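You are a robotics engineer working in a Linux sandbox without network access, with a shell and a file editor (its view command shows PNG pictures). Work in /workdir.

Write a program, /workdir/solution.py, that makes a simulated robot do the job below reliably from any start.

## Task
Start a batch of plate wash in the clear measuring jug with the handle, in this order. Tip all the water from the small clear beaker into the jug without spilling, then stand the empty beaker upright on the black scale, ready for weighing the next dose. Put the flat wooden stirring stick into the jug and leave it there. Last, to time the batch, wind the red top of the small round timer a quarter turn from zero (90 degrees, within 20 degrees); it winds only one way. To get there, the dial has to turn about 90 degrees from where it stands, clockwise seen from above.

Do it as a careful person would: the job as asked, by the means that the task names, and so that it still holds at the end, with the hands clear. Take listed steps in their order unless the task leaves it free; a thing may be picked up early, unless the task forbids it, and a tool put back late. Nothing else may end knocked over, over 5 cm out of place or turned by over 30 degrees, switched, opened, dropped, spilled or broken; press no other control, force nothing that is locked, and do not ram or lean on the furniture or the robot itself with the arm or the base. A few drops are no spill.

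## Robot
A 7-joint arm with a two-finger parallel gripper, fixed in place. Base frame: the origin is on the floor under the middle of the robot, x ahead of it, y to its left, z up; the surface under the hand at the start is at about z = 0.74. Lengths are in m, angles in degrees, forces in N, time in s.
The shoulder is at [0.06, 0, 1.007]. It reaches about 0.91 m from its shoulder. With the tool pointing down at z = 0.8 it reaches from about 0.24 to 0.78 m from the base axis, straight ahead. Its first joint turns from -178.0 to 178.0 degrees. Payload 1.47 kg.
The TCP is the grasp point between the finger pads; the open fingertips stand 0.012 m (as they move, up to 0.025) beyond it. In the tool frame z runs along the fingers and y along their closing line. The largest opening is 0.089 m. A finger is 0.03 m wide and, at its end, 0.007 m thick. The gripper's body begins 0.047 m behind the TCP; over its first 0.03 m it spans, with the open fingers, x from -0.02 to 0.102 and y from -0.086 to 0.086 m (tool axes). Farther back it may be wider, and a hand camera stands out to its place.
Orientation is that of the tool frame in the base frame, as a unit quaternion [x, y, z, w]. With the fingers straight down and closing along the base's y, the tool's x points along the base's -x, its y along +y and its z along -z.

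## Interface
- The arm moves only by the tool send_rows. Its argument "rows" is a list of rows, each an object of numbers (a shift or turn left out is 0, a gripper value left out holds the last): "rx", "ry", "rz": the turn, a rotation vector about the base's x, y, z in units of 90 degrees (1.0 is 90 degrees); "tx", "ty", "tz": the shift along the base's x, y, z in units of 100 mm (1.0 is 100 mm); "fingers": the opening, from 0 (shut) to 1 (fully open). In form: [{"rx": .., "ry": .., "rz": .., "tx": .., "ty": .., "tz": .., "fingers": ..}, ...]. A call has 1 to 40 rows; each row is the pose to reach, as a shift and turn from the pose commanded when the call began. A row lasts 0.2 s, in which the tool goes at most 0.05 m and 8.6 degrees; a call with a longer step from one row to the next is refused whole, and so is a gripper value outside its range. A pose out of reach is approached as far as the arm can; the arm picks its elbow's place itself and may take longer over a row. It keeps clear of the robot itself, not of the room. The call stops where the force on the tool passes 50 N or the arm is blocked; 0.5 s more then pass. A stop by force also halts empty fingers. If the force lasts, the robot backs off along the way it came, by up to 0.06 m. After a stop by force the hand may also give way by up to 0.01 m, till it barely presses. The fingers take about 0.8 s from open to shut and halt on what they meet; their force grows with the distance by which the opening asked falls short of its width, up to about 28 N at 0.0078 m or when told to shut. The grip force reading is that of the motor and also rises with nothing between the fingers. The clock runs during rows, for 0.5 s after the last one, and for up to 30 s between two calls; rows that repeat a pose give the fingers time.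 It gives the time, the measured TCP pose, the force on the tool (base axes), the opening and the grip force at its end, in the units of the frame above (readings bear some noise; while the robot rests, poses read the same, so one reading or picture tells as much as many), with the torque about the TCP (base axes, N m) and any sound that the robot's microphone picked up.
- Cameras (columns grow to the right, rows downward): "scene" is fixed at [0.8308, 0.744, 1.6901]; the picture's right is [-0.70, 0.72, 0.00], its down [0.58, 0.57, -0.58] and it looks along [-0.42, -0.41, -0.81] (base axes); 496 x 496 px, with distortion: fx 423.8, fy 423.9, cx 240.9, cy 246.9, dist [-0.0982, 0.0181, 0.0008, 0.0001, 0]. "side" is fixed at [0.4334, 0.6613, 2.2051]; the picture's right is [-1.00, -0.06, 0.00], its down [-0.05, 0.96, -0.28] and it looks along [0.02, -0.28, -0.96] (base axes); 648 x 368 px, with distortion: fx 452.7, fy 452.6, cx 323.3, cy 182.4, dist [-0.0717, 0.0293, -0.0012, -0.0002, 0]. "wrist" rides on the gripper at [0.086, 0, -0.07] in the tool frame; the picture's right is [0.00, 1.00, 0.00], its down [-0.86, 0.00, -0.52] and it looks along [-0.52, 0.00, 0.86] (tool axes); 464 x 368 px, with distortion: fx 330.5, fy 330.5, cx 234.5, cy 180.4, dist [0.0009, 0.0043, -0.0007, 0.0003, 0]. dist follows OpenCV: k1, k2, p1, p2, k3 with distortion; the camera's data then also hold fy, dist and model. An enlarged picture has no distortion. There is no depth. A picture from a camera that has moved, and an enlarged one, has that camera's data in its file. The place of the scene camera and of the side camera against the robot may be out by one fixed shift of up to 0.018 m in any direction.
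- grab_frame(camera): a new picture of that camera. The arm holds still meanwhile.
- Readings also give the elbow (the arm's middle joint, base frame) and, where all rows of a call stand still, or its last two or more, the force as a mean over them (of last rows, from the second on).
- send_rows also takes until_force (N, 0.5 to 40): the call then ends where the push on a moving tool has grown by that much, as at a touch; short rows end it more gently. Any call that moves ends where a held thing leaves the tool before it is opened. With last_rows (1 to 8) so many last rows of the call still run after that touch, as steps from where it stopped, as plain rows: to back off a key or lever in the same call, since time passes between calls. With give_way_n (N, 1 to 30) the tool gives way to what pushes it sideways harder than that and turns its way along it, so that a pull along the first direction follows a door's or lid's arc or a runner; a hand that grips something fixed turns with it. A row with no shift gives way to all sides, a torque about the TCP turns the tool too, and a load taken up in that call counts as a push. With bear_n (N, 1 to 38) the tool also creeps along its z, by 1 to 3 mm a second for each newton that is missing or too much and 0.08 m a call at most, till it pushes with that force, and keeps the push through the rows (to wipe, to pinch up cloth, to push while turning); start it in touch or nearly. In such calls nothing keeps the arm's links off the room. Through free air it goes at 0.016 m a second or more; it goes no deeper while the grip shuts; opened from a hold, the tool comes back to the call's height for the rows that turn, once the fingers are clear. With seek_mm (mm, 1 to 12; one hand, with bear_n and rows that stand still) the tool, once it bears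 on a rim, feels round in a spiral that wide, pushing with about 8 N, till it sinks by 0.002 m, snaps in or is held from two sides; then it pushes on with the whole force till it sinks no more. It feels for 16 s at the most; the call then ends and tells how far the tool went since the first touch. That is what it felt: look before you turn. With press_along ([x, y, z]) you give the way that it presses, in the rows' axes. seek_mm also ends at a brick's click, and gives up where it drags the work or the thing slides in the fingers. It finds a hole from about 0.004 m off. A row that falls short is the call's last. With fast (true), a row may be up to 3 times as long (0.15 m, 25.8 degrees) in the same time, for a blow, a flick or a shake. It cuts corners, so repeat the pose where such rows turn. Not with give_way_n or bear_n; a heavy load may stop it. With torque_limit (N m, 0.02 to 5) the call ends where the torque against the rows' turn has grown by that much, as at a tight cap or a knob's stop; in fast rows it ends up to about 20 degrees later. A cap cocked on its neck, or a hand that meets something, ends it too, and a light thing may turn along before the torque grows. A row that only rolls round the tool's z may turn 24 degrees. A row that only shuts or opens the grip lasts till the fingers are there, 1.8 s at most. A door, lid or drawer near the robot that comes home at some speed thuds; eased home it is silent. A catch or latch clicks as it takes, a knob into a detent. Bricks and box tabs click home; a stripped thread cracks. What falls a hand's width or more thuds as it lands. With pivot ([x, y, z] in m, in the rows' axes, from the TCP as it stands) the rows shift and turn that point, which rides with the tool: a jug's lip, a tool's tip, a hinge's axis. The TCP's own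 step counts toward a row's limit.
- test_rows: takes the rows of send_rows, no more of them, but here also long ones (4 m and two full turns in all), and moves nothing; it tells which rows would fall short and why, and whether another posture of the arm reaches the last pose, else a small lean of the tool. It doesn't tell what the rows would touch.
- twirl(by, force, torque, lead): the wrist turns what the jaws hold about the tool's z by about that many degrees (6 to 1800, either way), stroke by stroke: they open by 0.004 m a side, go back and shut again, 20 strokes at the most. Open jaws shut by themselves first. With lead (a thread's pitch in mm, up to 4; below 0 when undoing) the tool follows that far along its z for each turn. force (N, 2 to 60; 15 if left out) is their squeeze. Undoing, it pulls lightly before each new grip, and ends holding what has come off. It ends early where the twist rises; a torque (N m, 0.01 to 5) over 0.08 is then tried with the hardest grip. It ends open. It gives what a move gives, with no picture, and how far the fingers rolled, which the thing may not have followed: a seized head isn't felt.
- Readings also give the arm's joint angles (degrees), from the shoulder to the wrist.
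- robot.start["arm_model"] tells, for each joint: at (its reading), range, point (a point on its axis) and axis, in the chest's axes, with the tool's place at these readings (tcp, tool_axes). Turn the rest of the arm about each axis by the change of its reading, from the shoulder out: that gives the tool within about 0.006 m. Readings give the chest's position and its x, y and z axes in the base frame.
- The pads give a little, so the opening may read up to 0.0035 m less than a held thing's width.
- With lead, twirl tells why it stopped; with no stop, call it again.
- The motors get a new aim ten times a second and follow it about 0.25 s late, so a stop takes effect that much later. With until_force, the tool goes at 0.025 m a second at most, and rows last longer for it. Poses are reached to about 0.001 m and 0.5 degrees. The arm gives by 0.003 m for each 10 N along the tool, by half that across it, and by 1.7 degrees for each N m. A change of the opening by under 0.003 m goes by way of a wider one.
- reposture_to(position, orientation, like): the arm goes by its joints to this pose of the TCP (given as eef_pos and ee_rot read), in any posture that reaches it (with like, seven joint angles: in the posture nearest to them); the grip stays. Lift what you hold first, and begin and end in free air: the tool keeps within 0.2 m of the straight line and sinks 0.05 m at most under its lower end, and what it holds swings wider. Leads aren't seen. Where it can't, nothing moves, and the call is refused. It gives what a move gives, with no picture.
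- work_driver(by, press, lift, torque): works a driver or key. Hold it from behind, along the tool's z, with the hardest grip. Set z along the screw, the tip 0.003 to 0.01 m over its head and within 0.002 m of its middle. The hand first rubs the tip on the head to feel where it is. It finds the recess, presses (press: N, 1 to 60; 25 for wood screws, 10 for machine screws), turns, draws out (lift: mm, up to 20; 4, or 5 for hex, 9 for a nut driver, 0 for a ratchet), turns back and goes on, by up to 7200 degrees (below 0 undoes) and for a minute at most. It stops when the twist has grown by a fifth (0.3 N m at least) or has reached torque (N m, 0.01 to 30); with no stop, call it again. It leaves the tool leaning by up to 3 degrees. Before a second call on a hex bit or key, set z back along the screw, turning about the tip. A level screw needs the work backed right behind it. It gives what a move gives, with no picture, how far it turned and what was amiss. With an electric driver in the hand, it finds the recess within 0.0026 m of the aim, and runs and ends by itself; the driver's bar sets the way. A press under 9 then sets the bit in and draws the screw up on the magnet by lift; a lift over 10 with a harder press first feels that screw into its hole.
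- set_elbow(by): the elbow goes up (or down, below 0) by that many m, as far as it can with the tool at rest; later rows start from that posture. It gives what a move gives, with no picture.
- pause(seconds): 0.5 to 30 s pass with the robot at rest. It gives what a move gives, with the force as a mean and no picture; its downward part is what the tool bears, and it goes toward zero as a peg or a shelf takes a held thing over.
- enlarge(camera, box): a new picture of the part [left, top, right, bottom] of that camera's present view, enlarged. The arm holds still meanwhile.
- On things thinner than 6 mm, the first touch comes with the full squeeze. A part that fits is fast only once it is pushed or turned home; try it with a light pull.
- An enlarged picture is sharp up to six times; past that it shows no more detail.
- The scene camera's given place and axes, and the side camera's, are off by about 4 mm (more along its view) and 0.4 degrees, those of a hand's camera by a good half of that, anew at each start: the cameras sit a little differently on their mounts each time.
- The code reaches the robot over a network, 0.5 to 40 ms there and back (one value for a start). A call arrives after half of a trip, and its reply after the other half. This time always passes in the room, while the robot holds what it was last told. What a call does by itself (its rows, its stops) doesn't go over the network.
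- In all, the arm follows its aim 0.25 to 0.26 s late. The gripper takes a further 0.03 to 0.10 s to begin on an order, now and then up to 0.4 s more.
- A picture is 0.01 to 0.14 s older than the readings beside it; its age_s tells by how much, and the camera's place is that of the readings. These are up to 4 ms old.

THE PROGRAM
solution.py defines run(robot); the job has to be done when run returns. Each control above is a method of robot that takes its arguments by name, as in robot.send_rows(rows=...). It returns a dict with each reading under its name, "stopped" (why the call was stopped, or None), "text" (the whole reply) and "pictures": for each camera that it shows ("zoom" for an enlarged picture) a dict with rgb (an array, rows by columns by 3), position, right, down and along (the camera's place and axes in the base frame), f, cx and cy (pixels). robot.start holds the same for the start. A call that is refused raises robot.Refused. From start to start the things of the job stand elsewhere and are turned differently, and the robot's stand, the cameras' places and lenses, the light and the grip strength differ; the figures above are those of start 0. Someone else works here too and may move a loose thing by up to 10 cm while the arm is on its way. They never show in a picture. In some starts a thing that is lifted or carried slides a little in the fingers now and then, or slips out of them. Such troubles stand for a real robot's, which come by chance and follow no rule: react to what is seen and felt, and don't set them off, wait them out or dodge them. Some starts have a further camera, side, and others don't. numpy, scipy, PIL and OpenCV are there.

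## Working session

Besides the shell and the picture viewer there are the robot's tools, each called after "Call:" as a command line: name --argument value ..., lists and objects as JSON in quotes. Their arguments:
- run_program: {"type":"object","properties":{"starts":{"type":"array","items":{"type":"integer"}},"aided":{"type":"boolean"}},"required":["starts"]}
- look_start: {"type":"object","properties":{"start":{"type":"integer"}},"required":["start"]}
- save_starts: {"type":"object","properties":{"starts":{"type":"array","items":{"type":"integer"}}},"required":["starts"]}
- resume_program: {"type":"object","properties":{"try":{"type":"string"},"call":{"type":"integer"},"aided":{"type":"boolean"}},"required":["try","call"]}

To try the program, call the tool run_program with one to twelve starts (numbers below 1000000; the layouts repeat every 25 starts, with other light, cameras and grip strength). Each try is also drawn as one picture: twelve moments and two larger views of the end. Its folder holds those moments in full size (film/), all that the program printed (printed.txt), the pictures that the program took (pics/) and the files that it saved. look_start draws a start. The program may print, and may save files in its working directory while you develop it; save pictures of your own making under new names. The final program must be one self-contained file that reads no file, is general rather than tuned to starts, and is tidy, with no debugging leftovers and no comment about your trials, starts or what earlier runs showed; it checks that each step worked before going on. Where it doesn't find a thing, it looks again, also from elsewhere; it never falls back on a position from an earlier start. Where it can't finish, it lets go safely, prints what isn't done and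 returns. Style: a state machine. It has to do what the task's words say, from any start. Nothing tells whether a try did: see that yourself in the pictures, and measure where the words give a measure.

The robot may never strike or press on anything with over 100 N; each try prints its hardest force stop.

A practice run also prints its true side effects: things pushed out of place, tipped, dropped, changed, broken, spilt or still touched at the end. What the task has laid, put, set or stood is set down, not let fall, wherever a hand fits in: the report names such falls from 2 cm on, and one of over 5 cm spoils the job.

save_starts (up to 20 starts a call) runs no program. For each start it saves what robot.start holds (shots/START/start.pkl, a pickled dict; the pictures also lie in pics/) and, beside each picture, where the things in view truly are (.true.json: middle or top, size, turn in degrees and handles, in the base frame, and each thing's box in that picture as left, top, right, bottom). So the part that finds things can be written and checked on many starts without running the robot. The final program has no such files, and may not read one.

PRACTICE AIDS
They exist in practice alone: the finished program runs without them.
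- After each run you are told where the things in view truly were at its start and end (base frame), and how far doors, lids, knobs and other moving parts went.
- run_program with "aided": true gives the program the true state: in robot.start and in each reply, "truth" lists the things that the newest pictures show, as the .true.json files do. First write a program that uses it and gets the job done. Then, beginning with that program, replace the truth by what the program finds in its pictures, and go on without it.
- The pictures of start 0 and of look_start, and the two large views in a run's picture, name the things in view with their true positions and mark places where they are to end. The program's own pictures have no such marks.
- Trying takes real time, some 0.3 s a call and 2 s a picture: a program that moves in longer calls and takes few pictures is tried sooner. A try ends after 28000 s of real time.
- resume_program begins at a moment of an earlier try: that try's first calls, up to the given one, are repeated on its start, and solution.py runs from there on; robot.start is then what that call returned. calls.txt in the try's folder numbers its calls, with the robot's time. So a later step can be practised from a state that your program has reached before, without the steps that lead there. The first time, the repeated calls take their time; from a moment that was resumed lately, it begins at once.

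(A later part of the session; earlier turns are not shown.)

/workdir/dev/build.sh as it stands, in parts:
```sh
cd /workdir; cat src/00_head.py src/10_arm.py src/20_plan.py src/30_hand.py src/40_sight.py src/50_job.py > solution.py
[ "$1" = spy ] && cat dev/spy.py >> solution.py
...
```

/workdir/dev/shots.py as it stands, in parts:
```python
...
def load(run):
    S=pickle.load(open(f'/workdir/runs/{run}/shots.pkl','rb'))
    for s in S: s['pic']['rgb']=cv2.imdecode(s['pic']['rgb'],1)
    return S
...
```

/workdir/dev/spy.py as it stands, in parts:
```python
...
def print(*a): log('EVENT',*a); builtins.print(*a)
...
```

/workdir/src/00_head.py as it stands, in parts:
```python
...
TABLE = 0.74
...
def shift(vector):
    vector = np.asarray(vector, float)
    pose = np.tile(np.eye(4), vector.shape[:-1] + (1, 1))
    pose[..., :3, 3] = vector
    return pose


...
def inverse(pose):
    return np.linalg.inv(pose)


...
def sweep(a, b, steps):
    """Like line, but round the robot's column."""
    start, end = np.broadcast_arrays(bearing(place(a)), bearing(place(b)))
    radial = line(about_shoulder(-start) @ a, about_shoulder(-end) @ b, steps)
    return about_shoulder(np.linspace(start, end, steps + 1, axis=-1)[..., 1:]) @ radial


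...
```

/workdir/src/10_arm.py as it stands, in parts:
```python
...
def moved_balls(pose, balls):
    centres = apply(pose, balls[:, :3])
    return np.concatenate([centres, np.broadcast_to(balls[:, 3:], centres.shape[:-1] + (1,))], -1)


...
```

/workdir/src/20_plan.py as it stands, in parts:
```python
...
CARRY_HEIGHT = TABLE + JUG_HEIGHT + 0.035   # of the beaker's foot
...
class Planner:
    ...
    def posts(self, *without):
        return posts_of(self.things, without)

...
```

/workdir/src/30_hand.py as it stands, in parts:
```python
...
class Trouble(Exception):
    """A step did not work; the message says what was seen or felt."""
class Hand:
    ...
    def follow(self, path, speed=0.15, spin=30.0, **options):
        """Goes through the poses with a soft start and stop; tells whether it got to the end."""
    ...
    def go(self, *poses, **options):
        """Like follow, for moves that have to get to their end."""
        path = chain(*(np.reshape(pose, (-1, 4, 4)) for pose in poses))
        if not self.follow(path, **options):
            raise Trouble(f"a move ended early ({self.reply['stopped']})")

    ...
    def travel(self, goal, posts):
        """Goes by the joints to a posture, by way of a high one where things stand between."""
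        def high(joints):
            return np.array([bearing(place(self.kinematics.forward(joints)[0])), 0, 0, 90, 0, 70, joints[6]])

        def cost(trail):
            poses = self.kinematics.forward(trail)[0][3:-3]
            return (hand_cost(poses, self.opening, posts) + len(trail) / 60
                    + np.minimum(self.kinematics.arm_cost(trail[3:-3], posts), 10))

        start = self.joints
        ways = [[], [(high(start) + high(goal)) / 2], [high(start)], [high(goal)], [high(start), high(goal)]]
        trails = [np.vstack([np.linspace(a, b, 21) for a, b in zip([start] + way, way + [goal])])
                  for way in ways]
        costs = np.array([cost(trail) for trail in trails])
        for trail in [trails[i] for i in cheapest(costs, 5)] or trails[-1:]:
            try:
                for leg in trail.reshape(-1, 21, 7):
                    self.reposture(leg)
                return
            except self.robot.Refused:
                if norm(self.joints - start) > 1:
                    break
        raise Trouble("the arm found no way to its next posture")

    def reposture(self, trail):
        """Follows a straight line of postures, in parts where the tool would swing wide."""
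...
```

```bash
cd /workdir && cat src/40_sight.py
```

```text
# ---------------------------------------------------------------- matching outlines to pictures

FAINT = {"edge": 0.002, "lighter": 0.02, "redder": 0.05}    # slopes that hardly count, by look
DOUBT = 0.25                                # what a stretch of outline costs where it should show


class Picture:
    """A picture with its camera, as lightness, redness, warmth and what is not hidden."""

    def __init__(self, data, correction):
        self.pose = shift(data["position"])
        self.pose[:3, :3] = np.column_stack([data["right"], data["down"], data["along"]])
        self.pose = self.pose @ shift(correction)
        self.focal = np.array([data["f"], data.get("fy", data["f"])])
        self.middle = np.array([data["cx"], data["cy"]])
        self.lens = np.array(data.get("dist", np.zeros(5)))
        red, green, blue = np.moveaxis(data["rgb"].astype(np.float32), -1, 0)
        self.light = np.log(0.3 * red + 0.5 * green + 0.2 * blue + 25)
        self.redness = (red - np.maximum(green, blue)) / (red + 40)
        self.warmth = np.log((red + green + 50) / (2 * blue + 50))
        self.shown = np.zeros_like(red)
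        self.shown[2:-2, 2:-2] = 1

    def project(self, points):
        seen = (points - place(self.pose)) @ self.pose[:3, :3]
        flat = seen[..., :2] / np.maximum(seen[..., 2:], 1e-3)
        square = np.minimum(np.sum(flat ** 2, -1, keepdims=True), 1.5)
        pixels = self.middle + self.focal * flat * (1 + square * (self.lens[0] + square * self.lens[1]))
        return np.clip(pixels, -9999, 9999).astype(np.float32)

    def without_fingers(self, opening):
        corners = np.array([(x, opening / 2 + out, finger_reach(opening) - back)
                            for x in (-PAD_HALF_WIDTH, PAD_HALF_WIDTH)
                            for out, back in ((-0.001, 0), (0.01, 0), (-0.001, 0.06), (0.035, 0.06))])
        for side in (-1, 1):
            pixels = self.project(apply(self.pose @ inverse(HAND_CAMERA), corners * [1, side, 1]))
            cv2.fillConvexPoly(self.shown, cv2.convexHull(pixels.astype(np.int32)), 0)
        return self

    def without_balls(self, balls):
        radii = balls[:, 3] * self.focal[0] / norm(balls[:, :3] - place(self.pose))
        for (column, row), radius in zip(self.project(balls[:, :3]), radii):
            cv2.circle(self.shown, (round(column), round(row)), round(radius), 0, -1)
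        return self

    def sample(self, layer, points, blur=0.0):
        """A layer's values at rows of points, blurred over that length."""
        pixels = blur * self.focal[0] / norm(points.mean((0, 1)) - place(self.pose))
        layer = cv2.GaussianBlur(layer, (0, 0), max(pixels, 0.6))
        return cv2.remap(layer, self.project(points), None, cv2.INTER_LINEAR)

    def edges(self, grid, step, look):
        """Direction and clearness of the edges on a grid of points, and where the grid is shown.

        For edges of either sign the direction's angle is doubled, so that both signs agree.
        """
        shown = cv2.erode(np.float32(self.sample(self.shown, grid, 0.45 * step) > 0.98), np.ones((3, 3)))
        if not shown.any():
            return shown, shown
        values = self.sample(self.redness if look == "redder" else self.light, grid, 0.45 * step)
        slope = (cv2.Scharr(values, -1, 1, 0) + 1j * cv2.Scharr(values, -1, 0, 1)) * shown / 32
        size = np.abs(slope)
        faint = 2 * np.median(size[shown > 0]) + FAINT[look]
        if look == "edge":
            slope, size = (ndimage.gaussian_filter(part, 1) for part in (slope ** 2 / (size + 1e-9), size))
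        return slope * shown / np.hypot(cv2.dilate(size, np.ones((5, 5))), faint), shown


@dataclass
class Outline:
    """A level curve on a thing, as x + iy, and how the picture changes across it from right to left."""
    points: np.ndarray
    height: float
    look: str                               # "lighter", "redder" or any "edge"
    weight: float

    def stencil(self, yaw, step, size):
        """The curve's normals and its length, drawn round the corner of a square array."""
        points = self.points * np.exp(1j * np.radians(yaw)) / step
        middles, normals = (points[1:] + points[:-1]) / 2, np.diff(points) * 1j
        length = np.abs(normals) + 1e-9
        normals = (normals / length) ** (2 if self.look == "edge" else 1)
        cells = np.round(middles + np.array([1, 1j, -1, -1j])[:, None] * (0.25 + 0.25j))
        cells = (cells.imag % size * size + cells.real % size).astype(int).ravel()
        weights = self.weight * length / length.sum() / 4
        real, imag, share = (np.bincount(cells, np.tile(value * weights, 4), size ** 2).reshape(size, size)
                             for value in (normals.real, normals.imag, 1))
        return np.complex64(real + 1j * imag), np.float32(share)


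@dataclass
class Shape:
    """A thing's outlines, the yaws to try roughly and then finely, and the quality that tells it."""
    outlines: list
    yaws: np.ndarray
    fine_yaws: np.ndarray
    quality: float


@dataclass
class Match:
    score: float                            # the edges found along the outlines, less the doubt
    seen: float                             # the share of the outlines that the pictures show
    pose: np.ndarray

    @property
    def quality(self):
        return self.score / max(self.seen, 0.05) + DOUBT

    @property
    def thing(self):
        return Thing(place(self.pose), np.degrees(np.arctan2(self.pose[1, 0], self.pose[0, 0])))


def ring(radius, spout=0.0, spout_width=1.0):
    angle = np.linspace(-180, 180, 361)
    bulge = spout * np.maximum(1 - (180 - np.abs(angle)) / spout_width, 0) ** 1.5
    return (radius + bulge) * np.exp(1j * np.radians(angle))


def polyline(*corners):
    return np.concatenate([np.linspace(a, b, int(abs(b - a) / 0.001)) for a, b in zip(corners, corners[1:])])


def oblong(left, right, half):
    side = 1j * half
    return polyline(left - side, right - side, right + side, left + side, left - side)


JUG_RIM = [Outline(ring(0.059, 0.016, 48), JUG_HEIGHT, "edge", 0.45),
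           Outline(polyline(0.062 - 0.0105j, 0.097 - 0.0105j, 0.097 + 0.0105j, 0.062 + 0.0105j),
                   0.125, "edge", 0.2)]
FILLED_JUG = Shape(JUG_RIM + [Outline(ring(0.05), 0.031, "edge", 0.35)],
                   np.arange(-180, 180, 12.0), np.arange(-12, 13, 3.0), 0.40)
SHAPES = {
    "beaker": Shape([Outline(ring(0.034, 0.004, 22), BEAKER_HEIGHT, "edge", 0.75),
                     Outline(ring(0.033), 0.003, "edge", 0.25)],
                    np.zeros(1), np.arange(-180, 180, 15.0), 0.40),
    "jug": replace(FILLED_JUG, outlines=JUG_RIM + [Outline(ring(0.0495), 0.017, "lighter", 0.35)]),
    "scale": Shape([Outline(oblong(*SCALE_SIDES), SCALE_HEIGHT, "edge", 0.7),
                    Outline(oblong(-0.116, -0.092, 0.03), SCALE_HEIGHT, "lighter", 0.3)],
                   np.arange(-180, 180, 5.0), np.arange(-4, 5, 1.0), 0.48),
    "stick": Shape([Outline(oblong(-STICK_LENGTH / 2, STICK_LENGTH / 2, STICK_WIDTH / 2), 0.004, "lighter", 0.85)]
                   + [Outline(end * (STICK_LENGTH / 2 + polyline(-0.01j, 0.01j)), 0.004, "lighter", 0.075)
                      for end in (-1, 1)],
                   np.arange(-90, 90, 3.0), np.arange(-3, 3.1, 0.5), 0.75),
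    "timer": Shape([Outline(ring(TIMER_RADIUS), 0.052, "redder", 1.0)], np.zeros(1), np.zeros(1), 0.36),
}


def scan(pictures, outlines, frame, distance, yaws, step, count=1):
    """The best matches of outlines over a frame's plane, within a distance of its origin."""
    span = round(distance / step)
    reach = span + int(max(np.abs(outline.points).max() for outline in outlines) / step) + 2
    size = fft.next_fast_len(2 * reach + 1)
    ticks = (np.arange(size) - reach) * step
    grid = apply(frame, np.dstack(np.meshgrid(ticks, ticks, [0.0])))
    spectra = {}
    for height, look in {(outline.height, outline.look) for outline in outlines}:
        maps = [picture.edges(grid + height * frame[:3, 2], step, look) for picture in pictures]
        edges, shown = (sum(parts) for parts in zip(*maps))
        spectra[height, look] = fft.fft2(np.complex64([edges / np.maximum(shown, 1), np.minimum(shown, 1)]))
    window = slice(reach - span, reach + span + 1)
    scores, seen = np.zeros((2, len(yaws), 2 * span + 1, 2 * span + 1), np.float32)
    for i, yaw in enumerate(yaws):
        product = sum(spectra[outline.height, outline.look] * fft.fft2(outline.stencil(yaw, step, size)).conj()
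                      for outline in outlines)
        found, seen[i] = fft.ifft2(product).real[:, window, window]
        scores[i] = found - DOUBT * seen[i]
    offsets = np.dstack(np.meshgrid(ticks[window], ticks[window], [0.0]))
    best = scores.max(0) - 0.01 * norm(offsets) / distance
    rows, columns = np.nonzero(best == cv2.dilate(best, np.ones((round(0.05 / step) | 1,) * 2)))
    matches = []
    for row, column in sorted(zip(rows, columns), key=lambda cell: -best[cell])[:count]:
        i = np.argmax(scores[:, row, column])
        pose = frame @ shift(offsets[row, column]) @ turn(Z, yaws[i])
        matches.append(Match(scores[i, row, column], seen[i, row, column], pose))
    return matches


def search(pictures, shape, frame, distance, count=3):
    """Like scan, first roughly and then to the millimetre; the best match comes first."""
    rough = scan(pictures, shape.outlines, frame, distance, shape.yaws, 0.003, count)
    matches = [scan(pictures, shape.outlines, match.pose, 0.006, shape.fine_yaws, 0.001)[0] for match in rough]
    return sorted(matches, key=lambda match: -match.score)


# ---------------------------------------------------------------- seeing

FINGER_EDGES = np.array([[(15, 53.3, -7), (15, 52.7, 9)], [(15, 51.7, 11), (15, 47.7, 11)],
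                         [(12, 44.5, 9.8), (-11, 44.5, 9.7)], [(-13.2, 44.5, 7), (-13.2, 44.5, -12)]]) / 1000
WORK_AREA = shift([0.45, 0.0, TABLE]), 0.85     # its middle, and how far it goes from there
NEARBY = 0.13                                   # how far round its expected place a thing is sought
IN_PLACE = 0.015                                # a thing seen this near to that place has not moved


class Sight:
    """Finds things in the cameras' pictures."""

    def __init__(self, robot, hand, things):
        self.robot, self.hand, self.things = robot, hand, things
        self.fixed = {name: data for name, data in robot.start["pictures"].items() if name != "wrist"}
        self.corrections = {name: np.zeros(3) for name in robot.start["pictures"]}
        self.shapes = dict(SHAPES)

    def grab(self, camera):
        return self.robot.grab_frame(camera=camera)["pictures"][camera]

    def hand_picture(self, data=None):
        return Picture(data or self.grab("wrist"), self.corrections["wrist"]).without_fingers(self.hand.opening)

    def fixed_picture(self, camera, data=None):
        hand = self.hand
        robot = np.vstack([moved_balls(hand.pose, hand_balls(hand.opening)), hand.kinematics.arm_balls(hand.joints)])
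        return Picture(data or self.grab(camera), self.corrections[camera]).without_balls(robot)

    def close_ups(self, point):
        """Pictures of the space round a point from each camera that has it in view, taken as needed."""
        for camera, data in self.fixed.items():
            picture = Picture(data, self.corrections[camera])
            half = 0.22 * picture.focal[0] / norm(point - place(picture.pose))
            corners = picture.project(point) + [[-half], [half]]
            box = np.clip(corners, 0, picture.light.shape[::-1]).astype(int)
            if np.diff(box, axis=0).min() > half:
                reply = self.robot.enlarge(camera=camera, box=box.ravel().tolist())
                yield self.fixed_picture(camera, reply["pictures"]["zoom"])
        yield self.hand_picture()

    def align_hand_camera(self, shots):
        """Finds how far the hand camera is off its given place, from the open fingers in its pictures."""
        picture = Picture(dict(shots[0], rgb=np.mean([data["rgb"] for data in shots], 0)), np.zeros(3))
        points = np.linspace(FINGER_EDGES[:, 0], FINGER_EDGES[:, 1], 8, axis=1)
        points = apply(inverse(HAND_CAMERA), np.concatenate([points, points[:, ::-1] * [1, -1, 1]]))
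        outward = np.cross(points, np.gradient(points, axis=1))
        points, outward = points.reshape(-1, 3), (0.0004 * outward / norm(outward)[..., None]).reshape(-1, 3)
        correction = np.zeros(3)
        for step in (0.001, 0.0002):
            tried = correction + np.column_stack(combinations(*[np.arange(-9, 10) * step] * 3))
            outside, inside = (picture.sample(picture.light, apply(picture.pose, points + side - tried[:, None]))
                               for side in (outward, -outward))
            contrast = (outside - inside).mean(-1)
            correction = tried[np.argmax(contrast)]
        if contrast.max() > 0.15:
            self.corrections["wrist"] = correction

    def align_fixed_cameras(self):
        """Finds how far the fixed cameras are off, from the things that the hand camera has measured."""
        for camera, data in self.fixed.items():
            picture = Picture(data, np.zeros(3))
            rates, errors = [0.05 * np.eye(3)], [np.zeros(3)]
            for name, thing in self.things.items():
                match = search([picture], replace(self.shapes[name], yaws=np.zeros(1)), thing.pose, 0.04, 1)[0]
                if match.score > 0.12:
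                    ray = thing.foot - place(picture.pose)
                    rates.append((np.eye(3) - np.outer(ray / ray[2], Z)) @ picture.pose[:3, :3])
                    errors.append(thing.foot - place(match.pose))
            self.corrections[camera] = np.linalg.lstsq(np.vstack(rates), np.concatenate(errors), rcond=None)[0]

    def footing(self, name, point):
        """The point at the height at which that thing would rest there: on the table or on the scale."""
        height = TABLE
        if name != "scale" and "scale" in self.things:
            x, y, _ = apply(inverse(self.things["scale"].pose), point[None])[0]
            left, right, half = SCALE_SIDES
            height += SCALE_HEIGHT * (left < x < right and abs(y) < half)
        return np.append(point[:2], height)

    def has_room(self, name, match):
        """Whether a match is neither part of the robot nor of one of the other round things."""
        others = {other: self.things[other] for other in {"jug", "timer"} & set(self.things) - {name}}
        ball = np.append(place(match.pose), 0.0)
        return gaps(ball, posts_of(others)) > 0.008 and 0.2 < norm((ball[:3] - SHOULDER)[:2]) < 1.0

    def candidates(self, name, pictures, witnesses):
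        """Places where the pictures suggest a thing, first those that other cameras' pictures support."""
        def support(match):
            shape = replace(self.shapes[name], yaws=np.zeros(1))
            return match.score + sum(search([other], shape, match.pose, 0.035, 1)[0].score for other in witnesses)

        matches = [match for match in search(pictures, self.shapes[name], *WORK_AREA, 6)
                   if match.score > 0.05 and self.has_room(name, match)]
        return [place(match.pose) for match in sorted(matches, key=support, reverse=True)[:3]]

    def spot(self, name, point):
        """The thing, if the hand camera sees most of it near a point."""
        shape = self.shapes[name]
        matches = search([self.hand_picture()], shape, shift(self.footing(name, point)), NEARBY)
        match = next((match for match in matches if self.has_room(name, match)), None)
        return match.thing if match and match.quality > shape.quality and match.seen > 0.6 else None

    def track(self, name, picture):
        """The match of a thing at its known place, or one nearby that is clearly better."""
        known, shape = self.things[name].pose, self.shapes[name]
        here = scan([picture], shape.outlines, known, 0.01, shape.fine_yaws, 0.001)[0]
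        best = search([picture], replace(shape, yaws=shape.yaws[np.abs(shape.yaws) < 50]), known, NEARBY)[0]
        return best if best.score > max(here.score + 0.07, 0.07) else here

    def has_moved(self, name):
        """Whether a thing is clearly seen away from its known place; the new place is then noted."""
        foot = self.things[name].foot
        for picture in self.close_ups(foot + 0.05 * Z):
            match = self.track(name, picture)
            if norm(place(match.pose) - foot) > IN_PLACE:
                self.things[name] = match.thing
                return True
            if match.score > 0.1:
                break
        return False

    def beaker_grip(self, grip, spout):
        """The grip as it is now: between the pads the beaker can slide and tilt."""
        picture = Picture(self.grab("wrist"), self.corrections["wrist"])
        pads = self.hand.pose @ inverse(grip) @ shift(-BEAKER_GRIP_DEPTH * Z)
        tilt, rise = combinations(np.arange(-12, 13, 3), np.arange(-0.018, 0.005, 0.002))
        frames = pads @ turn(Y, tilt) @ shift((rise[:, None] + BEAKER_GRIP_DEPTH - BEAKER_HEIGHT) * Z)
        matches = [scan([picture], SHAPES["beaker"].outlines, frame, 0.012, [spout + 180.0], 0.001)[0]
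                   for frame in frames]
        match = matches[np.argmax([match.score for match in matches] - np.abs(tilt) / 200 - np.abs(rise) * 2)]
        if match.quality < 0.38:
            return grip
        return inverse(match.pose @ turn(Z, -spout - 180.0) @ shift(BEAKER_HEIGHT * Z)) @ self.hand.pose

    def leaning_stick(self):
        """The stick, if the hand camera sees a light or brown bar from the jug's floor to over its rim."""
        picture, jug = self.hand_picture(), self.things["jug"]
        azimuth, skew, back = combinations(np.arange(0, 360, 3), np.arange(-75, 76, 7.5), [0.02, 0.04])
        foot = jug.foot - back[:, None] * heading(azimuth + skew) + 0.01 * Z
        rim = jug.foot + (JUG_RADIUS - 0.004) * heading(azimuth) + JUG_HEIGHT * Z
        bar = np.linspace(foot, rim + 0.25 * (rim - foot), 18, axis=1)[:, 2:]
        across = np.cross(bar - place(picture.pose), (rim - foot)[:, None])
        across *= 0.019 / norm(across)[..., None]
        middle, left, right = (np.array([picture.sample(layer, bar + side * across, 0.001)
                                         for layer in (picture.light, 3 * picture.warmth)]) for side in (0, -1, 1))
        contrast = np.percentile((middle - np.maximum(left, right)).max(0), 30, axis=-1)
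        return Thing(jug.foot, azimuth[np.argmax(contrast)]) if contrast.max() > 0.12 else None

    def timer_band(self, timer):
        """The band of marks on the timer's top that faces the hand camera, a column for each half degree."""
        picture = self.hand_picture()
        towards = place(picture.pose) - timer.foot
        angle = np.degrees(np.arctan2(towards[1], towards[0])) + np.arange(-45, 45.1, 0.5)
        heights = TIMER_BASE + np.arange(0.002, 0.016, 0.0005)[:, None, None]
        band = picture.sample(picture.light, timer.foot + TIMER_RADIUS * heading(angle) + heights * Z)
        return band - ndimage.gaussian_filter1d(band, 10)


def band_slip(before, after):
    """How far the timer's top stayed behind the fingers in a clockwise turn, if its marks tell."""
    likeness = cv2.matchTemplate(after, before[5:-5, 50:-50], cv2.TM_CCOEFF_NORMED).max(0)
    return (np.argmax(likeness) - 50) / 2 if likeness.max() > 0.7 and before.std() > 0.03 else 0.0
```

```bash
cd /workdir && cat src/50_job.py
```

```text
# ---------------------------------------------------------------- the job

STEPS = {"pour": "tipping the water into the jug", "stand": "standing the beaker on the scale",
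         "stick": "putting the stick into the jug", "wind": "winding the timer"}
ATTEMPTS = 7                                # at each state
SEARCH_RINGS = [(0.64, (80, 45, 10, -25)), (0.72, (-70, -40, -10, 25, 60, 95)), (0.42, (100, 55, 10, -35))]
EMPTY_BEAKER_WEIGHT = 1.0
WIND_ANGLE = 92
TIMER_PRESS = {"bear_n": 12, "press_along": [0, 0, -1]}     # keeps the timer's base from turning along


@dataclass
class Hold:
    """What the hand holds, where that stood, and the tool's pose in its frame."""
    name: str
    width: float
    balls: np.ndarray
    source: np.ndarray
    grip: np.ndarray
    troubles: int = 0


def planned(plan, what):
    if plan is None:
        raise Trouble(f"there is no safe way to {what}")
    return plan


class Job:
    """A state machine: each state does a step, checks it and returns the next state."""

    def __init__(self, robot):
        self.robot = robot
        self.things = {}
        self.hand = Hand(robot)
        self.sight = Sight(robot, self.hand, self.things)
        self.planner = Planner(self.hand.kinematics, self.things)
        self.done = set()
        self.overview = []
        self.hold = None
        self.spout = 0.0
        self.wound = 0.0

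    def run(self):
        state, visits = self.survey, Counter()
        while state:
            visits[state] += 1
            if visits[state] > ATTEMPTS and state != self.recover:
                state = self.give_up
            try:
                state = state()
            except (Trouble, self.robot.Refused) as trouble:
                print(f"{state.__name__}: {trouble}")
                state = {self.recover: self.give_up, self.give_up: None}.get(state, self.recover)
        missing = [words for step, words in STEPS.items() if step not in self.done]
        print("Not done: " + "; ".join(missing) if missing else "The job is done.")

    def resume(self):
        """The state in which the job goes on from where it stands."""
        if "scale" not in self.things:
            return self.survey
        if "stand" not in self.done:
            return self.take_beaker if not self.hold else self.stand if "pour" in self.done else self.pour
        if "stick" not in self.done:
            return self.put_stick if self.hold else self.check_stick
        return None if "wind" in self.done else self.wind

    # Looking for things.

    def look_at(self, point, distance, avoid=None):
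        """Takes the hand camera to look at a point; tells whether the arm could."""
        plan = self.planner.view(point, distance, self.hand.joints, avoid)
        if plan:
            self.hand.travel(plan.joints, self.planner.posts())
        return plan is not None

    def look_round(self, radius, bearings):
        points = SHOULDER + radius * heading(np.array(bearings)) + (TABLE - SHOULDER[2]) * Z
        shots = [self.sight.grab("wrist") for point in points if self.look_at(point, 0.6)]
        if not shots:
            raise Trouble("the arm cannot look round")
        self.sight.align_hand_camera(shots)
        self.overview = [self.sight.hand_picture(data) for data in shots]

    def guesses(self, name):
        """Places at which to look for a thing: where it was, then whatever new views suggest."""
        if name in self.things:
            yield from [self.things[name].foot] * 2
        for views in [None] * bool(self.overview) + SEARCH_RINGS:
            if views:
                self.look_round(*views)
            fixed = [self.sight.fixed_picture(camera) for camera in self.sight.fixed]
            yield from self.sight.candidates(name, self.overview, fixed)
            for picture in fixed:
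                yield from self.sight.candidates(name, [picture], [])[:2]

    def find(self, name):
        """Looks at a thing from above and notes where it is."""
        looked = []
        for point in self.guesses(name):
            for _ in range(3):
                avoid = next((pose for spot, pose in looked[::-1] if norm(spot - point) < 0.03), None)
                if not self.look_at(point + 0.05 * Z, 0.38, avoid):
                    break
                looked.append((point, self.hand.pose))
                thing = self.sight.spot(name, point)
                if thing is None:
                    break
                before, point = point, self.sight.footing(name, thing.foot)
                if abs(point[2] - thing.foot[2]) < 0.001 and norm(point - before) < 0.05:
                    self.things[name] = thing
                    return thing
        raise Trouble(f"the {name} was not found")

    # Handling things.

    def close_in(self, name, plan, short=0.0):
        """Brings the open fingers round a thing, looking on the way whether it is still there."""
        hand, before = self.hand, self.things[name]

        def look():
            match = self.sight.track(name, self.sight.hand_picture())
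            if match.quality < SHAPES[name].quality or match.seen < 0.1:
                raise Trouble(f"the {name} is not seen where it was")
            now = match.thing if name == "stick" else Thing(place(match.pose), before.yaw)
            if norm(now.foot - self.things[name].foot) > IN_PLACE or abs(wrap(now.yaw - before.yaw)) > 6:
                self.things[name] = now
                raise Trouble(f"the {name} has moved")
            return now

        hand.travel(plan.joints, self.planner.posts())
        for goal, force in ((plan.poses["near"], 8), (shift(short * Z) @ plan.poses["grasp"], 4)):
            self.things[name] = look()
            hand.go(self.things[name].pose @ inverse(before.pose) @ goal, until_force=force)
        look()

    def grip(self, name, width):
        self.hand.fingers(0)
        if not self.hand.holds(width):
            raise Trouble(f"the fingers closed to {self.hand.opening:.3f} m, which is not the {name}")

    def is_holding(self):
        return self.hold is not None and self.hand.holds(self.hold.width)

    def check_hold(self):
        if not self.is_holding():
            raise Trouble(f"the {self.hold.name} is no longer in the fingers")

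    def lift(self):
        """Lifts the held thing straight up till it can pass over the jug."""
        balls = moved_balls(self.hand.aim @ inverse(self.hold.grip), self.hold.balls)
        rise = CARRY_HEIGHT - (balls[:, 2] - balls[:, 3]).min()
        self.hand.go(shift(max(rise, 0) * Z) @ self.hand.aim, speed=0.08)

    def allow_for_sliding(self, path):
        """Measures the beaker in the fingers, and shifts the hand's path so that the beaker keeps to its own."""
        self.check_hold()
        before, self.hold.grip = self.hold.grip, self.sight.beaker_grip(self.hold.grip, self.spout)
        return path @ inverse(before) @ self.hold.grip

    def let_go(self, play=0.028, height=CLEAR_HEIGHT):
        """Opens the fingers if they are shut, backs away from what they were at and lifts the hand."""
        hand = self.hand
        if hand.is_shut():
            hand.fingers(min(hand.opening + play, FULL_OPENING))
        self.hold = None
        away = backed(hand.aim, 0.05, 0.02)
        hand.follow(away[None], speed=0.06)
        hand.follow(raised(hand.aim, max(height, hand.aim[2, 3]))[None])
        hand.fingers(FULL_OPENING)

    # The states.

    def survey(self):
        self.hand.fingers(FULL_OPENING)
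        for name in ("timer", "jug", "scale"):
            self.find(name)
        self.sight.align_fixed_cameras()
        return self.take_beaker

    def take_beaker(self):
        hand = self.hand
        self.find("beaker")
        self.close_in("beaker", planned(self.planner.take_beaker("pour" not in self.done), "grip the beaker"))
        self.grip("beaker", 2 * BEAKER_RADIUS)
        beaker = self.things["beaker"]
        azimuth = np.degrees(np.arctan2(hand.pose[1, 2], hand.pose[0, 2]))
        rim = shift(beaker.foot + BEAKER_HEIGHT * Z) @ turn(Z, azimuth)
        self.hold = Hold("beaker", 2 * BEAKER_RADIUS, beaker_balls(), rim, inverse(rim) @ hand.pose)
        self.spout = wrap(beaker.yaw + 180 - azimuth)
        self.lift()
        self.check_hold()
        return self.resume()

    def pour(self):
        hand = self.hand
        self.allow_for_sliding(hand.aim)
        path = planned(self.planner.pour(hand.joints, hand.aim, self.hold.grip, self.spout), "pour").poses["pour"]
        hand.go(sweep(hand.aim, path[0], 16))
        if self.sight.has_moved("jug"):
            return self.pour
        path = self.allow_for_sliding(path)
        try:
            hand.go(path[TILTS <= DRY_TILT], speed=0.06, spin=20)
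            if self.sight.has_moved("jug"):
                return self.pour
            path = self.allow_for_sliding(path)
            hand.go(path[TILTS >= DRY_TILT], spin=9)
            weights = [hand.weight(), hand.weight()]
            while weights[-2] - weights[-1] > 0.2:
                weights.append(hand.weight())
            self.check_hold()
            if min(weights) > EMPTY_BEAKER_WEIGHT + 0.4:
                raise Trouble(f"the beaker still weighs {min(weights):.1f} N")
            self.done.add("pour")
            self.sight.shapes["jug"] = FILLED_JUG
        finally:
            if self.is_holding():
                hand.retrace(path)
        return self.stand

    def stand(self):
        hand = self.hand
        self.allow_for_sliding(hand.aim)
        poses = planned(self.planner.stand(hand.joints, hand.aim, self.hold.grip), "reach the scale").poses
        hand.go(sweep(hand.aim, poses["above"], 16))
        if self.sight.has_moved("scale"):
            return self.stand
        low, down = self.allow_for_sliding(np.array([poses["low"], poses["down"]]))
        hand.go(low, speed=0.1)
        if self.sight.has_moved("scale"):
            raise Trouble("the scale has moved")
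        down = self.allow_for_sliding(down)
        hand.go(shift(0.025 * Z) @ down, speed=0.06)
        if not hand.lower(0.06, 2) or hand.pose[2, 3] > down[2, 3] + 0.016:
            raise Trouble("the beaker did not touch down where the scale should be")
        self.check_hold()
        foot = place(hand.pose @ inverse(self.hold.grip)) - BEAKER_HEIGHT * Z
        self.things["beaker"] = Thing(self.sight.footing("beaker", foot))
        self.let_go()
        return self.check_beaker

    def check_beaker(self):
        scale, beaker = self.find("scale"), self.find("beaker")
        if norm((beaker.foot - scale.foot)[:2]) > 0.035:
            raise Trouble("the beaker is not in the middle of the scale's pan")
        self.done.add("stand")
        return self.check_stick

    def take_stick(self):
        hand = self.hand
        self.find("stick")
        plan = planned(self.planner.take_stick(), "grip the stick")
        hand.fingers(STICK_OPENING)
        self.close_in("stick", plan, short=0.008)
        hand.lower(0.016, 3)
        hand.go(hand.aim @ shift((finger_reach(STICK_OPENING) - finger_reach(STICK_WIDTH)) * Z))
        self.grip("stick", STICK_WIDTH)
        stick = Thing(self.things["stick"].foot, self.things["stick"].yaw + plan.poses["end"])
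        hand.follow(rocked(hand.aim, stick.yaw, np.linspace(0, plan.poses["rock"], 5)), spin=25)
        self.hold = Hold("stick", STICK_WIDTH, stick_balls(), stick.pose, inverse(stick.pose) @ hand.pose)
        self.lift()
        return self.put_stick

    def put_stick(self):
        hand = self.hand
        self.check_hold()
        poses = planned(self.planner.lean(hand.joints, hand.aim, self.hold.grip), "reach into the jug").poses
        hand.go(poses["carry"], speed=0.12)
        if self.sight.has_moved("jug"):
            return self.put_stick
        hand.go(poses["inside"], until_force=2)
        if self.sight.has_moved("jug"):
            raise Trouble("the jug has moved")
        touched = not hand.follow((shift(0.012 * Z) @ poses["down"])[None], until_force=2) or hand.lower(0.035, 1.5)
        self.check_hold()
        if not touched or hand.pose[2, 3] > poses["down"][2, 3] + 0.025:
            raise Trouble("the stick did not touch down where the jug's floor should be")
        self.things["leaning stick"] = Thing(self.things["jug"].foot, poses["azimuth"])
        self.let_go(0.028 if abs(np.sin(np.radians(poses["roll"]))) < 0.6 else 0.053, TABLE + 0.32)
        return self.check_stick

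    def check_stick(self):
        jug = self.find("jug")
        for _ in range(2):
            stick = self.sight.leaning_stick()
            if stick:
                self.things.pop("stick", None)
                self.things["leaning stick"] = stick
                self.done.add("stick")
                return self.wind
            self.look_at(jug.foot + 0.05 * Z, 0.38, self.hand.pose)
        self.things.pop("leaning stick", None)
        return self.take_stick

    def wind(self):
        hand = self.hand
        self.find("timer")
        plan = planned(self.planner.wind(WIND_ANGLE - self.wound), "grip the timer")
        self.close_in("timer", plan)
        self.grip("timer", 2 * TIMER_RADIUS)
        timer, start = self.things["timer"], hand.pose
        marks = self.sight.timer_band(timer)
        hand.note(self.robot.send_rows(rows=[{}] * 4, **TIMER_PRESS))
        if hand.reply["contact_force"][2] < TIMER_PRESS["bear_n"] / 3:
            raise Trouble("the fingers do not press the timer to the table")
        turns = turn(Z, -np.linspace(0, plan.poses["stroke"], 16))
        hand.follow(shift(timer.foot) @ turns @ shift(-timer.foot) @ hand.aim, spin=35, **TIMER_PRESS)
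        self.wound -= turn_between(start, hand.pose)[2] + band_slip(marks, self.sight.timer_band(timer))
        self.let_go()
        if abs(self.wound - WIND_ANGLE) < 12:
            self.done.add("wind")
        return self.wind if self.wound < WIND_ANGLE - 12 else None

    def recover(self):
        """After any trouble: gets the hand, and what it still holds, up into free air."""
        hand = self.hand
        if self.is_holding():
            self.lift()
            self.hold.troubles += 1
            return self.put_back if self.hold.troubles > 1 else self.resume()
        if self.hold:
            below = self.sight.footing(self.hold.name, place(hand.pose @ inverse(self.hold.grip)))
            self.things[self.hold.name], self.overview = Thing(below), []
            hand.weight()
            hand.follow(raised(hand.aim, max(CLEAR_HEIGHT, hand.aim[2, 3]))[None])
        self.let_go()
        return self.resume()

    def put_back(self):
        """Sets the held thing down where it came from, so that it can be gripped anew."""
        hand, down = self.hand, self.hold.source @ self.hold.grip
        hand.follow(sweep(hand.aim, shift((CARRY_HEIGHT - TABLE) * Z) @ down, 16))
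        if not hand.lower(hand.aim[2, 3] - TABLE, 2):
            raise Trouble(f"there is nothing to set the {self.hold.name} on")
        self.let_go()
        return self.resume()

    def give_up(self):
        if self.is_holding():
            self.put_back()
        else:
            self.let_go()


def run(robot):
    Job(robot).run()
```

```bash
cd /workdir && python3 - <<'EOF'
import re
p='src/50_job.py'
s=open(p).read()
s=s.replace('''    grip: np.ndarray
    troubles: int = 0
''','''    grip: np.ndarray
    troubles: int = 0

    def carried(self, poses):
        """The tool's poses, raised as far as the thing needs to pass over the jug."""
        balls = moved_balls(poses @ inverse(self.grip), self.balls)
        rise = CARRY_HEIGHT - (balls[..., 2] - balls[..., 3]).min(-1, keepdims=True)
        return shift(np.maximum(rise, 0) * Z) @ poses
''')
s=s.replace('''        """Lifts the held thing straight up till it can pass over the jug."""
        balls = moved_balls(self.hand.aim @ inverse(self.hold.grip), self.hold.balls)
        rise = CARRY_HEIGHT - (balls[:, 2] - balls[:, 3]).min()
        self.hand.go(shift(max(rise, 0) * Z) @ self.hand.aim, speed=0.08)
''','''        self.hand.go(self.hold.carried(self.hand.aim), speed=0.08)
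''')
s=s.replace('''        hand.follow(sweep(hand.aim, shift((CARRY_HEIGHT - TABLE) * Z) @ down, 16))
''','''        hand.follow(self.hold.carried(sweep(hand.aim, shift((CARRY_HEIGHT - TABLE) * Z) @ down, 16)))
''')
s=s.replace('''        if plan:
            self.hand.travel(plan.joints, self.planner.posts())
        return plan is not None
''','''        return plan is not None and self.hand.travel(plan.joints, self.planner.posts())
''')
s=s.replace('''        hand.travel(plan.joints, self.planner.posts())
        for goal, force''','''        if not hand.travel(plan.joints, self.planner.posts()):
            raise Trouble(f"the arm found no way to the {name}")
        for goal, force''')
open(p,'w').write(s)

p='src/30_hand.py'
s=open(p).read()
s=s.replace('''        """Goes by the joints to a posture, by way of a high one where things stand between."""''','''        """Goes to a posture, by way of a high one where things stand between; tells whether it could."""''')
s=s.replace('''                    self.reposture(leg)
                return
''','''                    self.reposture(leg)
                return True
''')
s=s.replace('''        raise Trouble("the arm found no way to its next posture")
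''','''        return False
''')
open(p,'w').write(s)
EOF
python3 - <<'EOF'
import json,glob,numpy as np
from collections import defaultdict
d=defaultdict(list)
for f in sorted(glob.glob('/workdir/shots/*/pics/*scene*.true.json'))[:60]:
    t=json.load(open(f))
    if not d: print(json.dumps(t)[:1500])
    items=t if isinstance(t,list) else t.get('things',t)
    for it in items:
        p=it.get('middle') or it.get('top')
        if p is None: continue
        r=np.hypot(p[0]-0.06,p[1]); b=np.degrees(np.arctan2(p[1],p[0]-0.06))
        d[it['name']].append((r,b))
for k,v in d.items():
    v=np.array(v); print(k,len(v),v.min(0).round(2),v.max(0).round(2))
EOF
```

```text
{"time_s": 0.0, "things": [{"name": "lab beaker", "centre": [0.588, 0.216, 0.787], "size": [0.075, 0.071, 0.095], "yaw": 56.0, "tilt": 0, "foot_top_z": [0.74, 0.835], "box": [137, 258, 172, 302]}, {"name": "measuring jug", "centre": [0.393, 0.672, 0.812], "size": [0.173, 0.12, 0.145], "yaw": -179.0, "tilt": 0, "foot_top_z": [0.74, 0.885], "handles": [[0.313, 0.671, 0.82]], "box": [325, 303, 392, 380]}, {"name": "bench scale pan", "top": [0.718, 0.368, 0.758], "size": [0.146, 0.14], "yaw": -45.0}, {"name": "stirring stick", "centre": [0.509, 0.358, 0.742], "size": [0.25, 0.022, 0.005], "yaw": -136.0, "tilt": 0, "foot_top_z": [0.74, 0.745], "box": [213, 261, 225, 352]}, {"name": "dial", "centre": [0.647, 0.005, 0.788], "moves": "turns", "axis": [0.0, 0.0, -1.0], "pivot": [0.647, 0.005, 0.779], "now": 0.0, "shut_open": [0.0, 355.0], "box": [74, 236, 100, 259]}]}
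bench scale pan 40 [ 0.56 -8.75] [ 0.83 47.12]
```

```bash
cd /workdir && cat dev/spy.py dev/faults.py; ls runs | tail -30; ls shots | head -3; ls shots/0 shots/0/pics
```

```text
import pickle, builtins, time
LOG=open('log.txt','w')
def log(*a): builtins.print(*a,file=LOG,flush=True)
def print(*a): log('EVENT',*a); builtins.print(*a)
def true_things(truth):
    out={}
    for t in truth:
        n=t['name']
        if n=='lab beaker': p=np.array(t['centre'])+.002*heading(t['yaw']); p[2]=t['foot_top_z'][0]; out['beaker']=Thing(p,t['yaw'])
        if n=='measuring jug': p=np.array(t['centre'])-.0135*heading(t['yaw']); p[2]=.74; out['jug']=Thing(p,t['yaw'])
        if n=='bench scale pan': p=np.array(t['top']); p[2]=.74; out['scale']=Thing(p,t['yaw']+90)
        if n=='stirring stick': p=np.array(t['centre']); p[2]=t['foot_top_z'][0]; out['stick']=Thing(p,t['yaw'])
        if n=='dial': p=np.array(t['centre']); p[2]=.74; out['timer']=Thing(p,0.)
    return out
class Spy:
    def __init__(s,robot):
        s.r=robot; s.start=robot.start; s.Refused=robot.Refused; s.truth={t['name']:t for t in robot.start.get('truth',[])}; s.last=robot.start; s.n=0; s.shots=[]; s.tag='start'
        s.keep(robot.start)
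    def keep(s,r):
        for cam,p in r.get('pictures',{}).items():
            p=dict(p); p['rgb']=cv2.imencode('.png',p['rgb'])[1]
            s.shots.append(dict(tag=s.tag,cam=cam,n=s.n,pic=p,truth=dict(s.truth),reading={k:v for k,v in s.last.items() if k not in('pictures','truth','text')}))
    def __getattr__(s,name):
        def f(**k):
            try: r=getattr(s.r,name)(**k)
            except s.Refused as e: log('   REFUSED',name,e); raise
            s.n+=1
            if 'eef_pos' in r:
                s.last=r
                log('  ',s.n,name[:5],r['time_s'],r['eef_pos'],r.get('mean force',r['contact_force']),r['wrist_torque'],r['grip_width'],r['gripper_force'],np.round(r['joint angles']).astype(int).tolist(),
                      'likeerr %.0f'%np.abs(np.array(k['like'])-r['joint angles']).max() if 'like' in k else '',r['stopped'] or '',r.get('sound',''))
            for t in r.get('truth',[]):
                o=s.truth.get(t['name']); key='centre' if 'centre' in t else 'top'
                if o and key in t and norm(np.array(t[key])-o[key])>.004 and norm(np.array(t[key])-s.last['eef_pos'])>(.13 if 'stick' in t['name'] else .06): print('MOVED',s.n,t['name'],o[key],t[key],o.get('yaw'),t.get('yaw'),t.get('tilt'))
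                s.truth[t['name']]=t
            if name=='enlarge': r['pictures']['zoom']['of']=k['camera']
            s.keep(r)
            return r
        return f
    def dump(s,extra): pickle.dump(s.shots,open('shots.pkl','wb')); pickle.dump(extra,open('extra.pkl','wb'))
def run(robot):
    spy=Spy(robot); job=Job(spy); G=globals(); stack=[]
    def truth(name): return true_things(spy.truth.values()).get(name)
    def off(name,pose):
        T=truth(name)
        if T is None: return ''
        dy=wrap(np.degrees(np.arctan2(pose[1,0],pose[0,0]))-T.yaw)
        return '%s %.0f'%(((place(pose)-T.foot)*1000).round().astype(int).tolist(),wrap(2*dy)/2 if name=='stick' else dy)
    def hook(obj,name,after=None):
        f=getattr(obj,name)
        def w(*a,**k):
            stack.append(name+(' '+a[0] if a and isinstance(a[0],str) else '')); spy.tag='/'.join(stack); t0=time.process_time()
            if len(stack)==1: log('STATE',name)
            try: r=f(*a,**k)
            finally: tag=spy.tag='/'.join(stack); stack.pop()
            if after: log('     >',tag,after(r,*a),'%.1fs'%(time.process_time()-t0))
            return r
        w.__name__=name; setattr(obj,name,w)
    for n in 'survey take_beaker pour stand check_beaker take_stick put_stick check_stick wind recover put_back give_up find close_in look_round'.split(): hook(job,n)
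    hook(job.sight,'spot',lambda r,name,*a: r and off(name,r.pose))
    hook(job.sight,'track',lambda m,name,*a: 's %.2f seen %.2f q %.2f %s'%(m.score,m.seen,m.quality,off(name,m.pose)))
    hook(job.sight,'has_moved',lambda r,name: (r,off(name,job.things[name].pose)))
    hook(job.sight,'candidates',lambda r,name,*a: [off(name,shift(p)) for p in r])
    hook(job.sight,'leaning_stick',lambda r: r and r.yaw)
    hook(job.sight,'timer_band',lambda r,*a: spy.truth.get('dial',{}).get('now'))
    hook(job.sight,'align_fixed_cameras',lambda r: {k:(v*1000).round(1).tolist() for k,v in job.sight.corrections.items()})
    def bg(r,grip,spout):
        rim=job.hand.pose@inverse(r); t=spy.truth.get('lab beaker'); d=r@inverse(grip)
        return 'change %s %s err %s tilt %.0f/%s'%((place(d)*1000).round(),turn_between(np.eye(4),d).round(),t and ((place(rim@shift([0,0,-.0475]))-t['centre'])*1000).round(),np.degrees(np.arccos(min(rim[2,2],1))),t and t['tilt'])
    hook(job.sight,'beaker_grip',bg)
    for n in 'take_beaker pour stand take_stick lean wind'.split(): hook(job.planner,n,lambda r,*a: r and 'cost %.2f'%r.cost)
    s0=G['search']
    def search(pictures,shape,frame,distance,count=3):
        r=s0(pictures,shape,frame,distance,count)
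        if distance==.13 and 'spot' in spy.tag: log('        search',' | '.join('s %.2f seen %.2f q %.2f d %.0f'%(m.score,m.seen,m.quality,1000*norm(place(m.pose)-place(frame))) for m in r[:2]))
        return r
    G['search']=search
    try: job.run()
    finally: log('wound',job.wound); spy.dump(dict(corrections=job.sight.corrections))

_Job=Job
class Job(_Job):
    n=Counter()
    def once(s,key,times=1):
        s.n[key]+=1
        if s.n[key]<=times: print('FAULT',key); return True
    def wrong(s,name,angle): s.things[name]=Thing(s.things[name].foot+.06*heading(bearing(s.things[name].foot)+angle),s.things[name].yaw)
    def close_in(s,name,plan,short=0.):
        if name in('beaker','timer') and s.once('belief '+name):
            s.wrong(name,180.); plan=s.planner.take_beaker(True) if name=='beaker' else s.planner.wind(92)
        return _Job.close_in(s,name,plan,short)
    def pour(s):
        if s.once('pour',2): raise Trouble('injected')
        if s.once('jug belief'): s.wrong('jug',150.)
        return _Job.pour(s)
    def stand(s):
        if s.once('stand',2): raise Trouble('injected')
        if s.once('scale belief'): s.wrong('scale',120.)
        return _Job.stand(s)
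    def check_beaker(s):
        if s.once('check'): raise Trouble('injected')
        return _Job.check_beaker(s)
    def put_stick(s):
        if s.once('put'): raise Trouble('injected')
        if s.once('inside'):
            p=s.planner.lean(s.hand.joints,s.hand.aim,s.hold.grip).poses; s.hand.go(p['carry'],speed=.12); s.hand.go(p['inside']); raise Trouble('injected')
        if s.once('jug belief 2'): s.wrong('jug',-150.)
        return _Job.put_stick(s)
    def wind(s):
        f=s.planner.wind
        def w(a):
            p=f(a)
            if a>60: p.poses['stroke']=a/2
            return p
        s.planner.wind=w
        try: return _Job.wind(s)
        finally: s.planner.wind=f
016_start0
016_start1
017_start0
017_start10
017_start12
017_start2
017_start3
017_start4
017_start8
017_start9
018_start11
018_start13
018_start14
018_start15
018_start16
018_start17
018_start18
018_start19
018_start20
018_start8
019_start21
019_start5
019_start6
019_start7
020_start5
021_start5
022_start5
023_start5
024_start5
025_start5
0
1
10
shots/0:
pics
start.pkl

shots/0/pics:
000_scene.json
000_scene.png
000_scene.true.json
000_side.json
000_side.png
000_side.true.json
000_wrist.json
000_wrist.png
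000_wrist.true.json
```

```bash
cd /workdir && python3 - <<'EOF'
import json,glob,numpy as np
from collections import defaultdict
d=defaultdict(list)
for f in sorted(glob.glob('/workdir/shots/*/pics/*.true.json')):
    t=json.load(open(f))
    for it in t['things']:
        p=it.get('centre') or it.get('top')
        if p is None: continue
        r=np.hypot(p[0]-0.06,p[1]); b=np.degrees(np.arctan2(p[1],p[0]-0.06))
        d[it['name']].append((r,b,p[0],p[1]))
for k,v in d.items():
    v=np.array(v); print(k,len(v),v.min(0).round(2),v.max(0).round(2))
EOF
grep -n "STATE\|candidates\|EVENT\|REFUSED" runs/019_start5/log.txt | head -70
```

```text
lab beaker 120 [  0.33 -13.85   0.15  -0.12] [ 0.78 79.89  0.82  0.49]
measuring jug 120 [ 0.59 10.28  0.28  0.12] [ 0.89 69.86  0.92  0.7 ]
bench scale pan 120 [ 0.56 -8.75  0.55 -0.11] [ 0.83 47.12  0.84  0.53]
stirring stick 120 [ 0.35 -0.81  0.2  -0.  ] [ 0.78 79.6   0.66  0.76]
dial 120 [  0.34 -37.82   0.31  -0.33] [ 0.82 42.25  0.83  0.29]
timer 3 [ 0.34 42.25  0.31  0.23] [ 0.34 42.25  0.31  0.23]
1:STATE survey
7:     > survey/find timer/candidates timer ['[1, -1, 0] 0'] 1.0s
11:     > survey/find jug/candidates jug ['[3, 1, 0] 73'] 6.5s
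16:     > survey/find scale/candidates scale ['[2, 0, 0] 0', '[74, -469, 0] 0', '[-359, -78, 0] 0'] 10.2s
21:STATE take_beaker
22:     > take_beaker/find beaker/candidates beaker ['[4, -2, 0] -98', '[365, -264, 0] -98'] 1.8s
27:EVENT FAULT belief beaker
31:EVENT take_beaker: the beaker has moved
32:STATE recover
36:STATE take_beaker
49:EVENT MOVED 41 lab beaker [0.43, 0.008, 0.787] [0.503, -0.004, 0.792] 98.0 90.0 88
50:EVENT take_beaker: a move ended early (stopped in row 14: the held thing left the tool; the commanded pose is now the measured one)
51:STATE recover
58:STATE take_beaker
71:     > take_beaker/find beaker/candidates beaker ['[292, -252, -6] -90'] 1.5s
75:     > take_beaker/find beaker/candidates beaker ['[-306, 317, -6] -90', '[-96, 146, -6] -90'] 0.6s
83:     > take_beaker/find beaker/candidates beaker ['[98, -651, -6] -90', '[-545, 191, -6] -90', '[-818, -202, -6] -90'] 0.7s
100:     > take_beaker/find beaker/candidates beaker ['[-260, 351, -6] -90'] 3.6s
104:     > take_beaker/find beaker/candidates beaker [] 1.2s
105:     > take_beaker/find beaker/candidates beaker ['[-545, 191, -6] -90'] 1.2s
108:   REFUSED reposture_to it found no way there; nothing moved
109:EVENT take_beaker: the arm found no way to its next posture
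110:STATE recover
114:STATE take_beaker
121:     > take_beaker/find beaker/candidates beaker ['[-260, 351, -6] -90'] 4.4s
125:     > take_beaker/find beaker/candidates beaker ['[-543, 704, -6] -90', '[-593, 783, -6] -90'] 1.1s
132:     > take_beaker/find beaker/candidates beaker ['[-666, -23, -6] -90', '[-545, 191, -6] -90'] 1.3s
142:   REFUSED reposture_to it found no way there; nothing moved
143:   REFUSED reposture_to it found no way there; nothing moved
144:   REFUSED reposture_to it found no way there; nothing moved
145:   REFUSED reposture_to it found no way there; nothing moved
146:   REFUSED reposture_to it found no way there; nothing moved
147:EVENT take_beaker: the arm found no way to its next posture
148:STATE recover
152:STATE take_beaker
153:   REFUSED reposture_to it found no way there; nothing moved
154:   REFUSED reposture_to it found no way there; nothing moved
155:   REFUSED reposture_to it found no way there; nothing moved
165:     > take_beaker/find beaker/candidates beaker ['[-260, 351, -6] -90'] 4.2s
169:     > take_beaker/find beaker/candidates beaker ['[-536, 693, -6] -90', '[-593, 783, -6] -90'] 0.9s
176:     > take_beaker/find beaker/candidates beaker ['[-667, -23, -6] -90'] 1.1s
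190:     > take_beaker/find beaker/candidates beaker ['[292, -253, -6] -90', '[-402, 370, -6] -90'] 3.1s
198:     > take_beaker/find beaker/candidates beaker ['[-307, 318, -6] -90', '[-99, 153, -6] -90'] 1.3s
205:     > take_beaker/find beaker/candidates beaker ['[97, -653, -6] -90', '[-818, -203, -6] -90'] 1.4s
221:     > take_beaker/find beaker/candidates beaker ['[-262, 351, -6] -90'] 2.7s
225:     > take_beaker/find beaker/candidates beaker [] 1.2s
226:     > take_beaker/find beaker/candidates beaker ['[-545, 191, -6] -90'] 1.2s
234:     > take_beaker/find beaker/candidates beaker ['[255, -249, -6] -90'] 2.7s
238:     > take_beaker/find beaker/candidates beaker ['[-649, 216, -6] -90', '[-845, 456, -6] -90'] 1.5s
246:     > take_beaker/find beaker/candidates beaker ['[-545, 191, -6] -90'] 1.0s
248:   REFUSED reposture_to it found no way there; nothing moved
249:EVENT take_beaker: the arm found no way to its next posture
250:STATE recover
254:STATE take_beaker
261:     > take_beaker/find beaker/candidates beaker ['[255, -249, -6] -90'] 2.5s
265:     > take_beaker/find beaker/candidates beaker [] 1.3s
266:     > take_beaker/find beaker/candidates beaker ['[-545, 191, -6] -90', '[-753, 33, -6] -90'] 1.2s
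284:     > take_beaker/find beaker/candidates beaker ['[291, -252, -6] -90', '[-402, 370, -6] -90'] 3.5s
292:     > take_beaker/find beaker/candidates beaker ['[-308, 320, -6] -90', '[-99, 154, -6] -90'] 1.5s
299:     > take_beaker/find beaker/candidates beaker ['[96, -649, -6] -90', '[-821, -201, -6] -90', '[-545, 191, -6] -90'] 1.1s
315:     > take_beaker/find beaker/candidates beaker ['[-261, 350, -6] -90'] 4.6s
319:     > take_beaker/find beaker/candidates beaker [] 1.0s
320:     > take_beaker/find beaker/candidates beaker [] 1.2s
325:     > take_beaker/find beaker/candidates beaker ['[255, -248, -6] -90'] 2.6s
329:     > take_beaker/find beaker/candidates beaker ['[-649, 216, -6] -90', '[-583, 449, -6] -90'] 0.8s
337:     > take_beaker/find beaker/candidates beaker ['[-545, 191, -6] -90'] 0.9s
339:   REFUSED reposture_to it found no way there; nothing moved
340:EVENT take_beaker: the arm found no way to its next posture
341:STATE recover
345:STATE take_beaker
```

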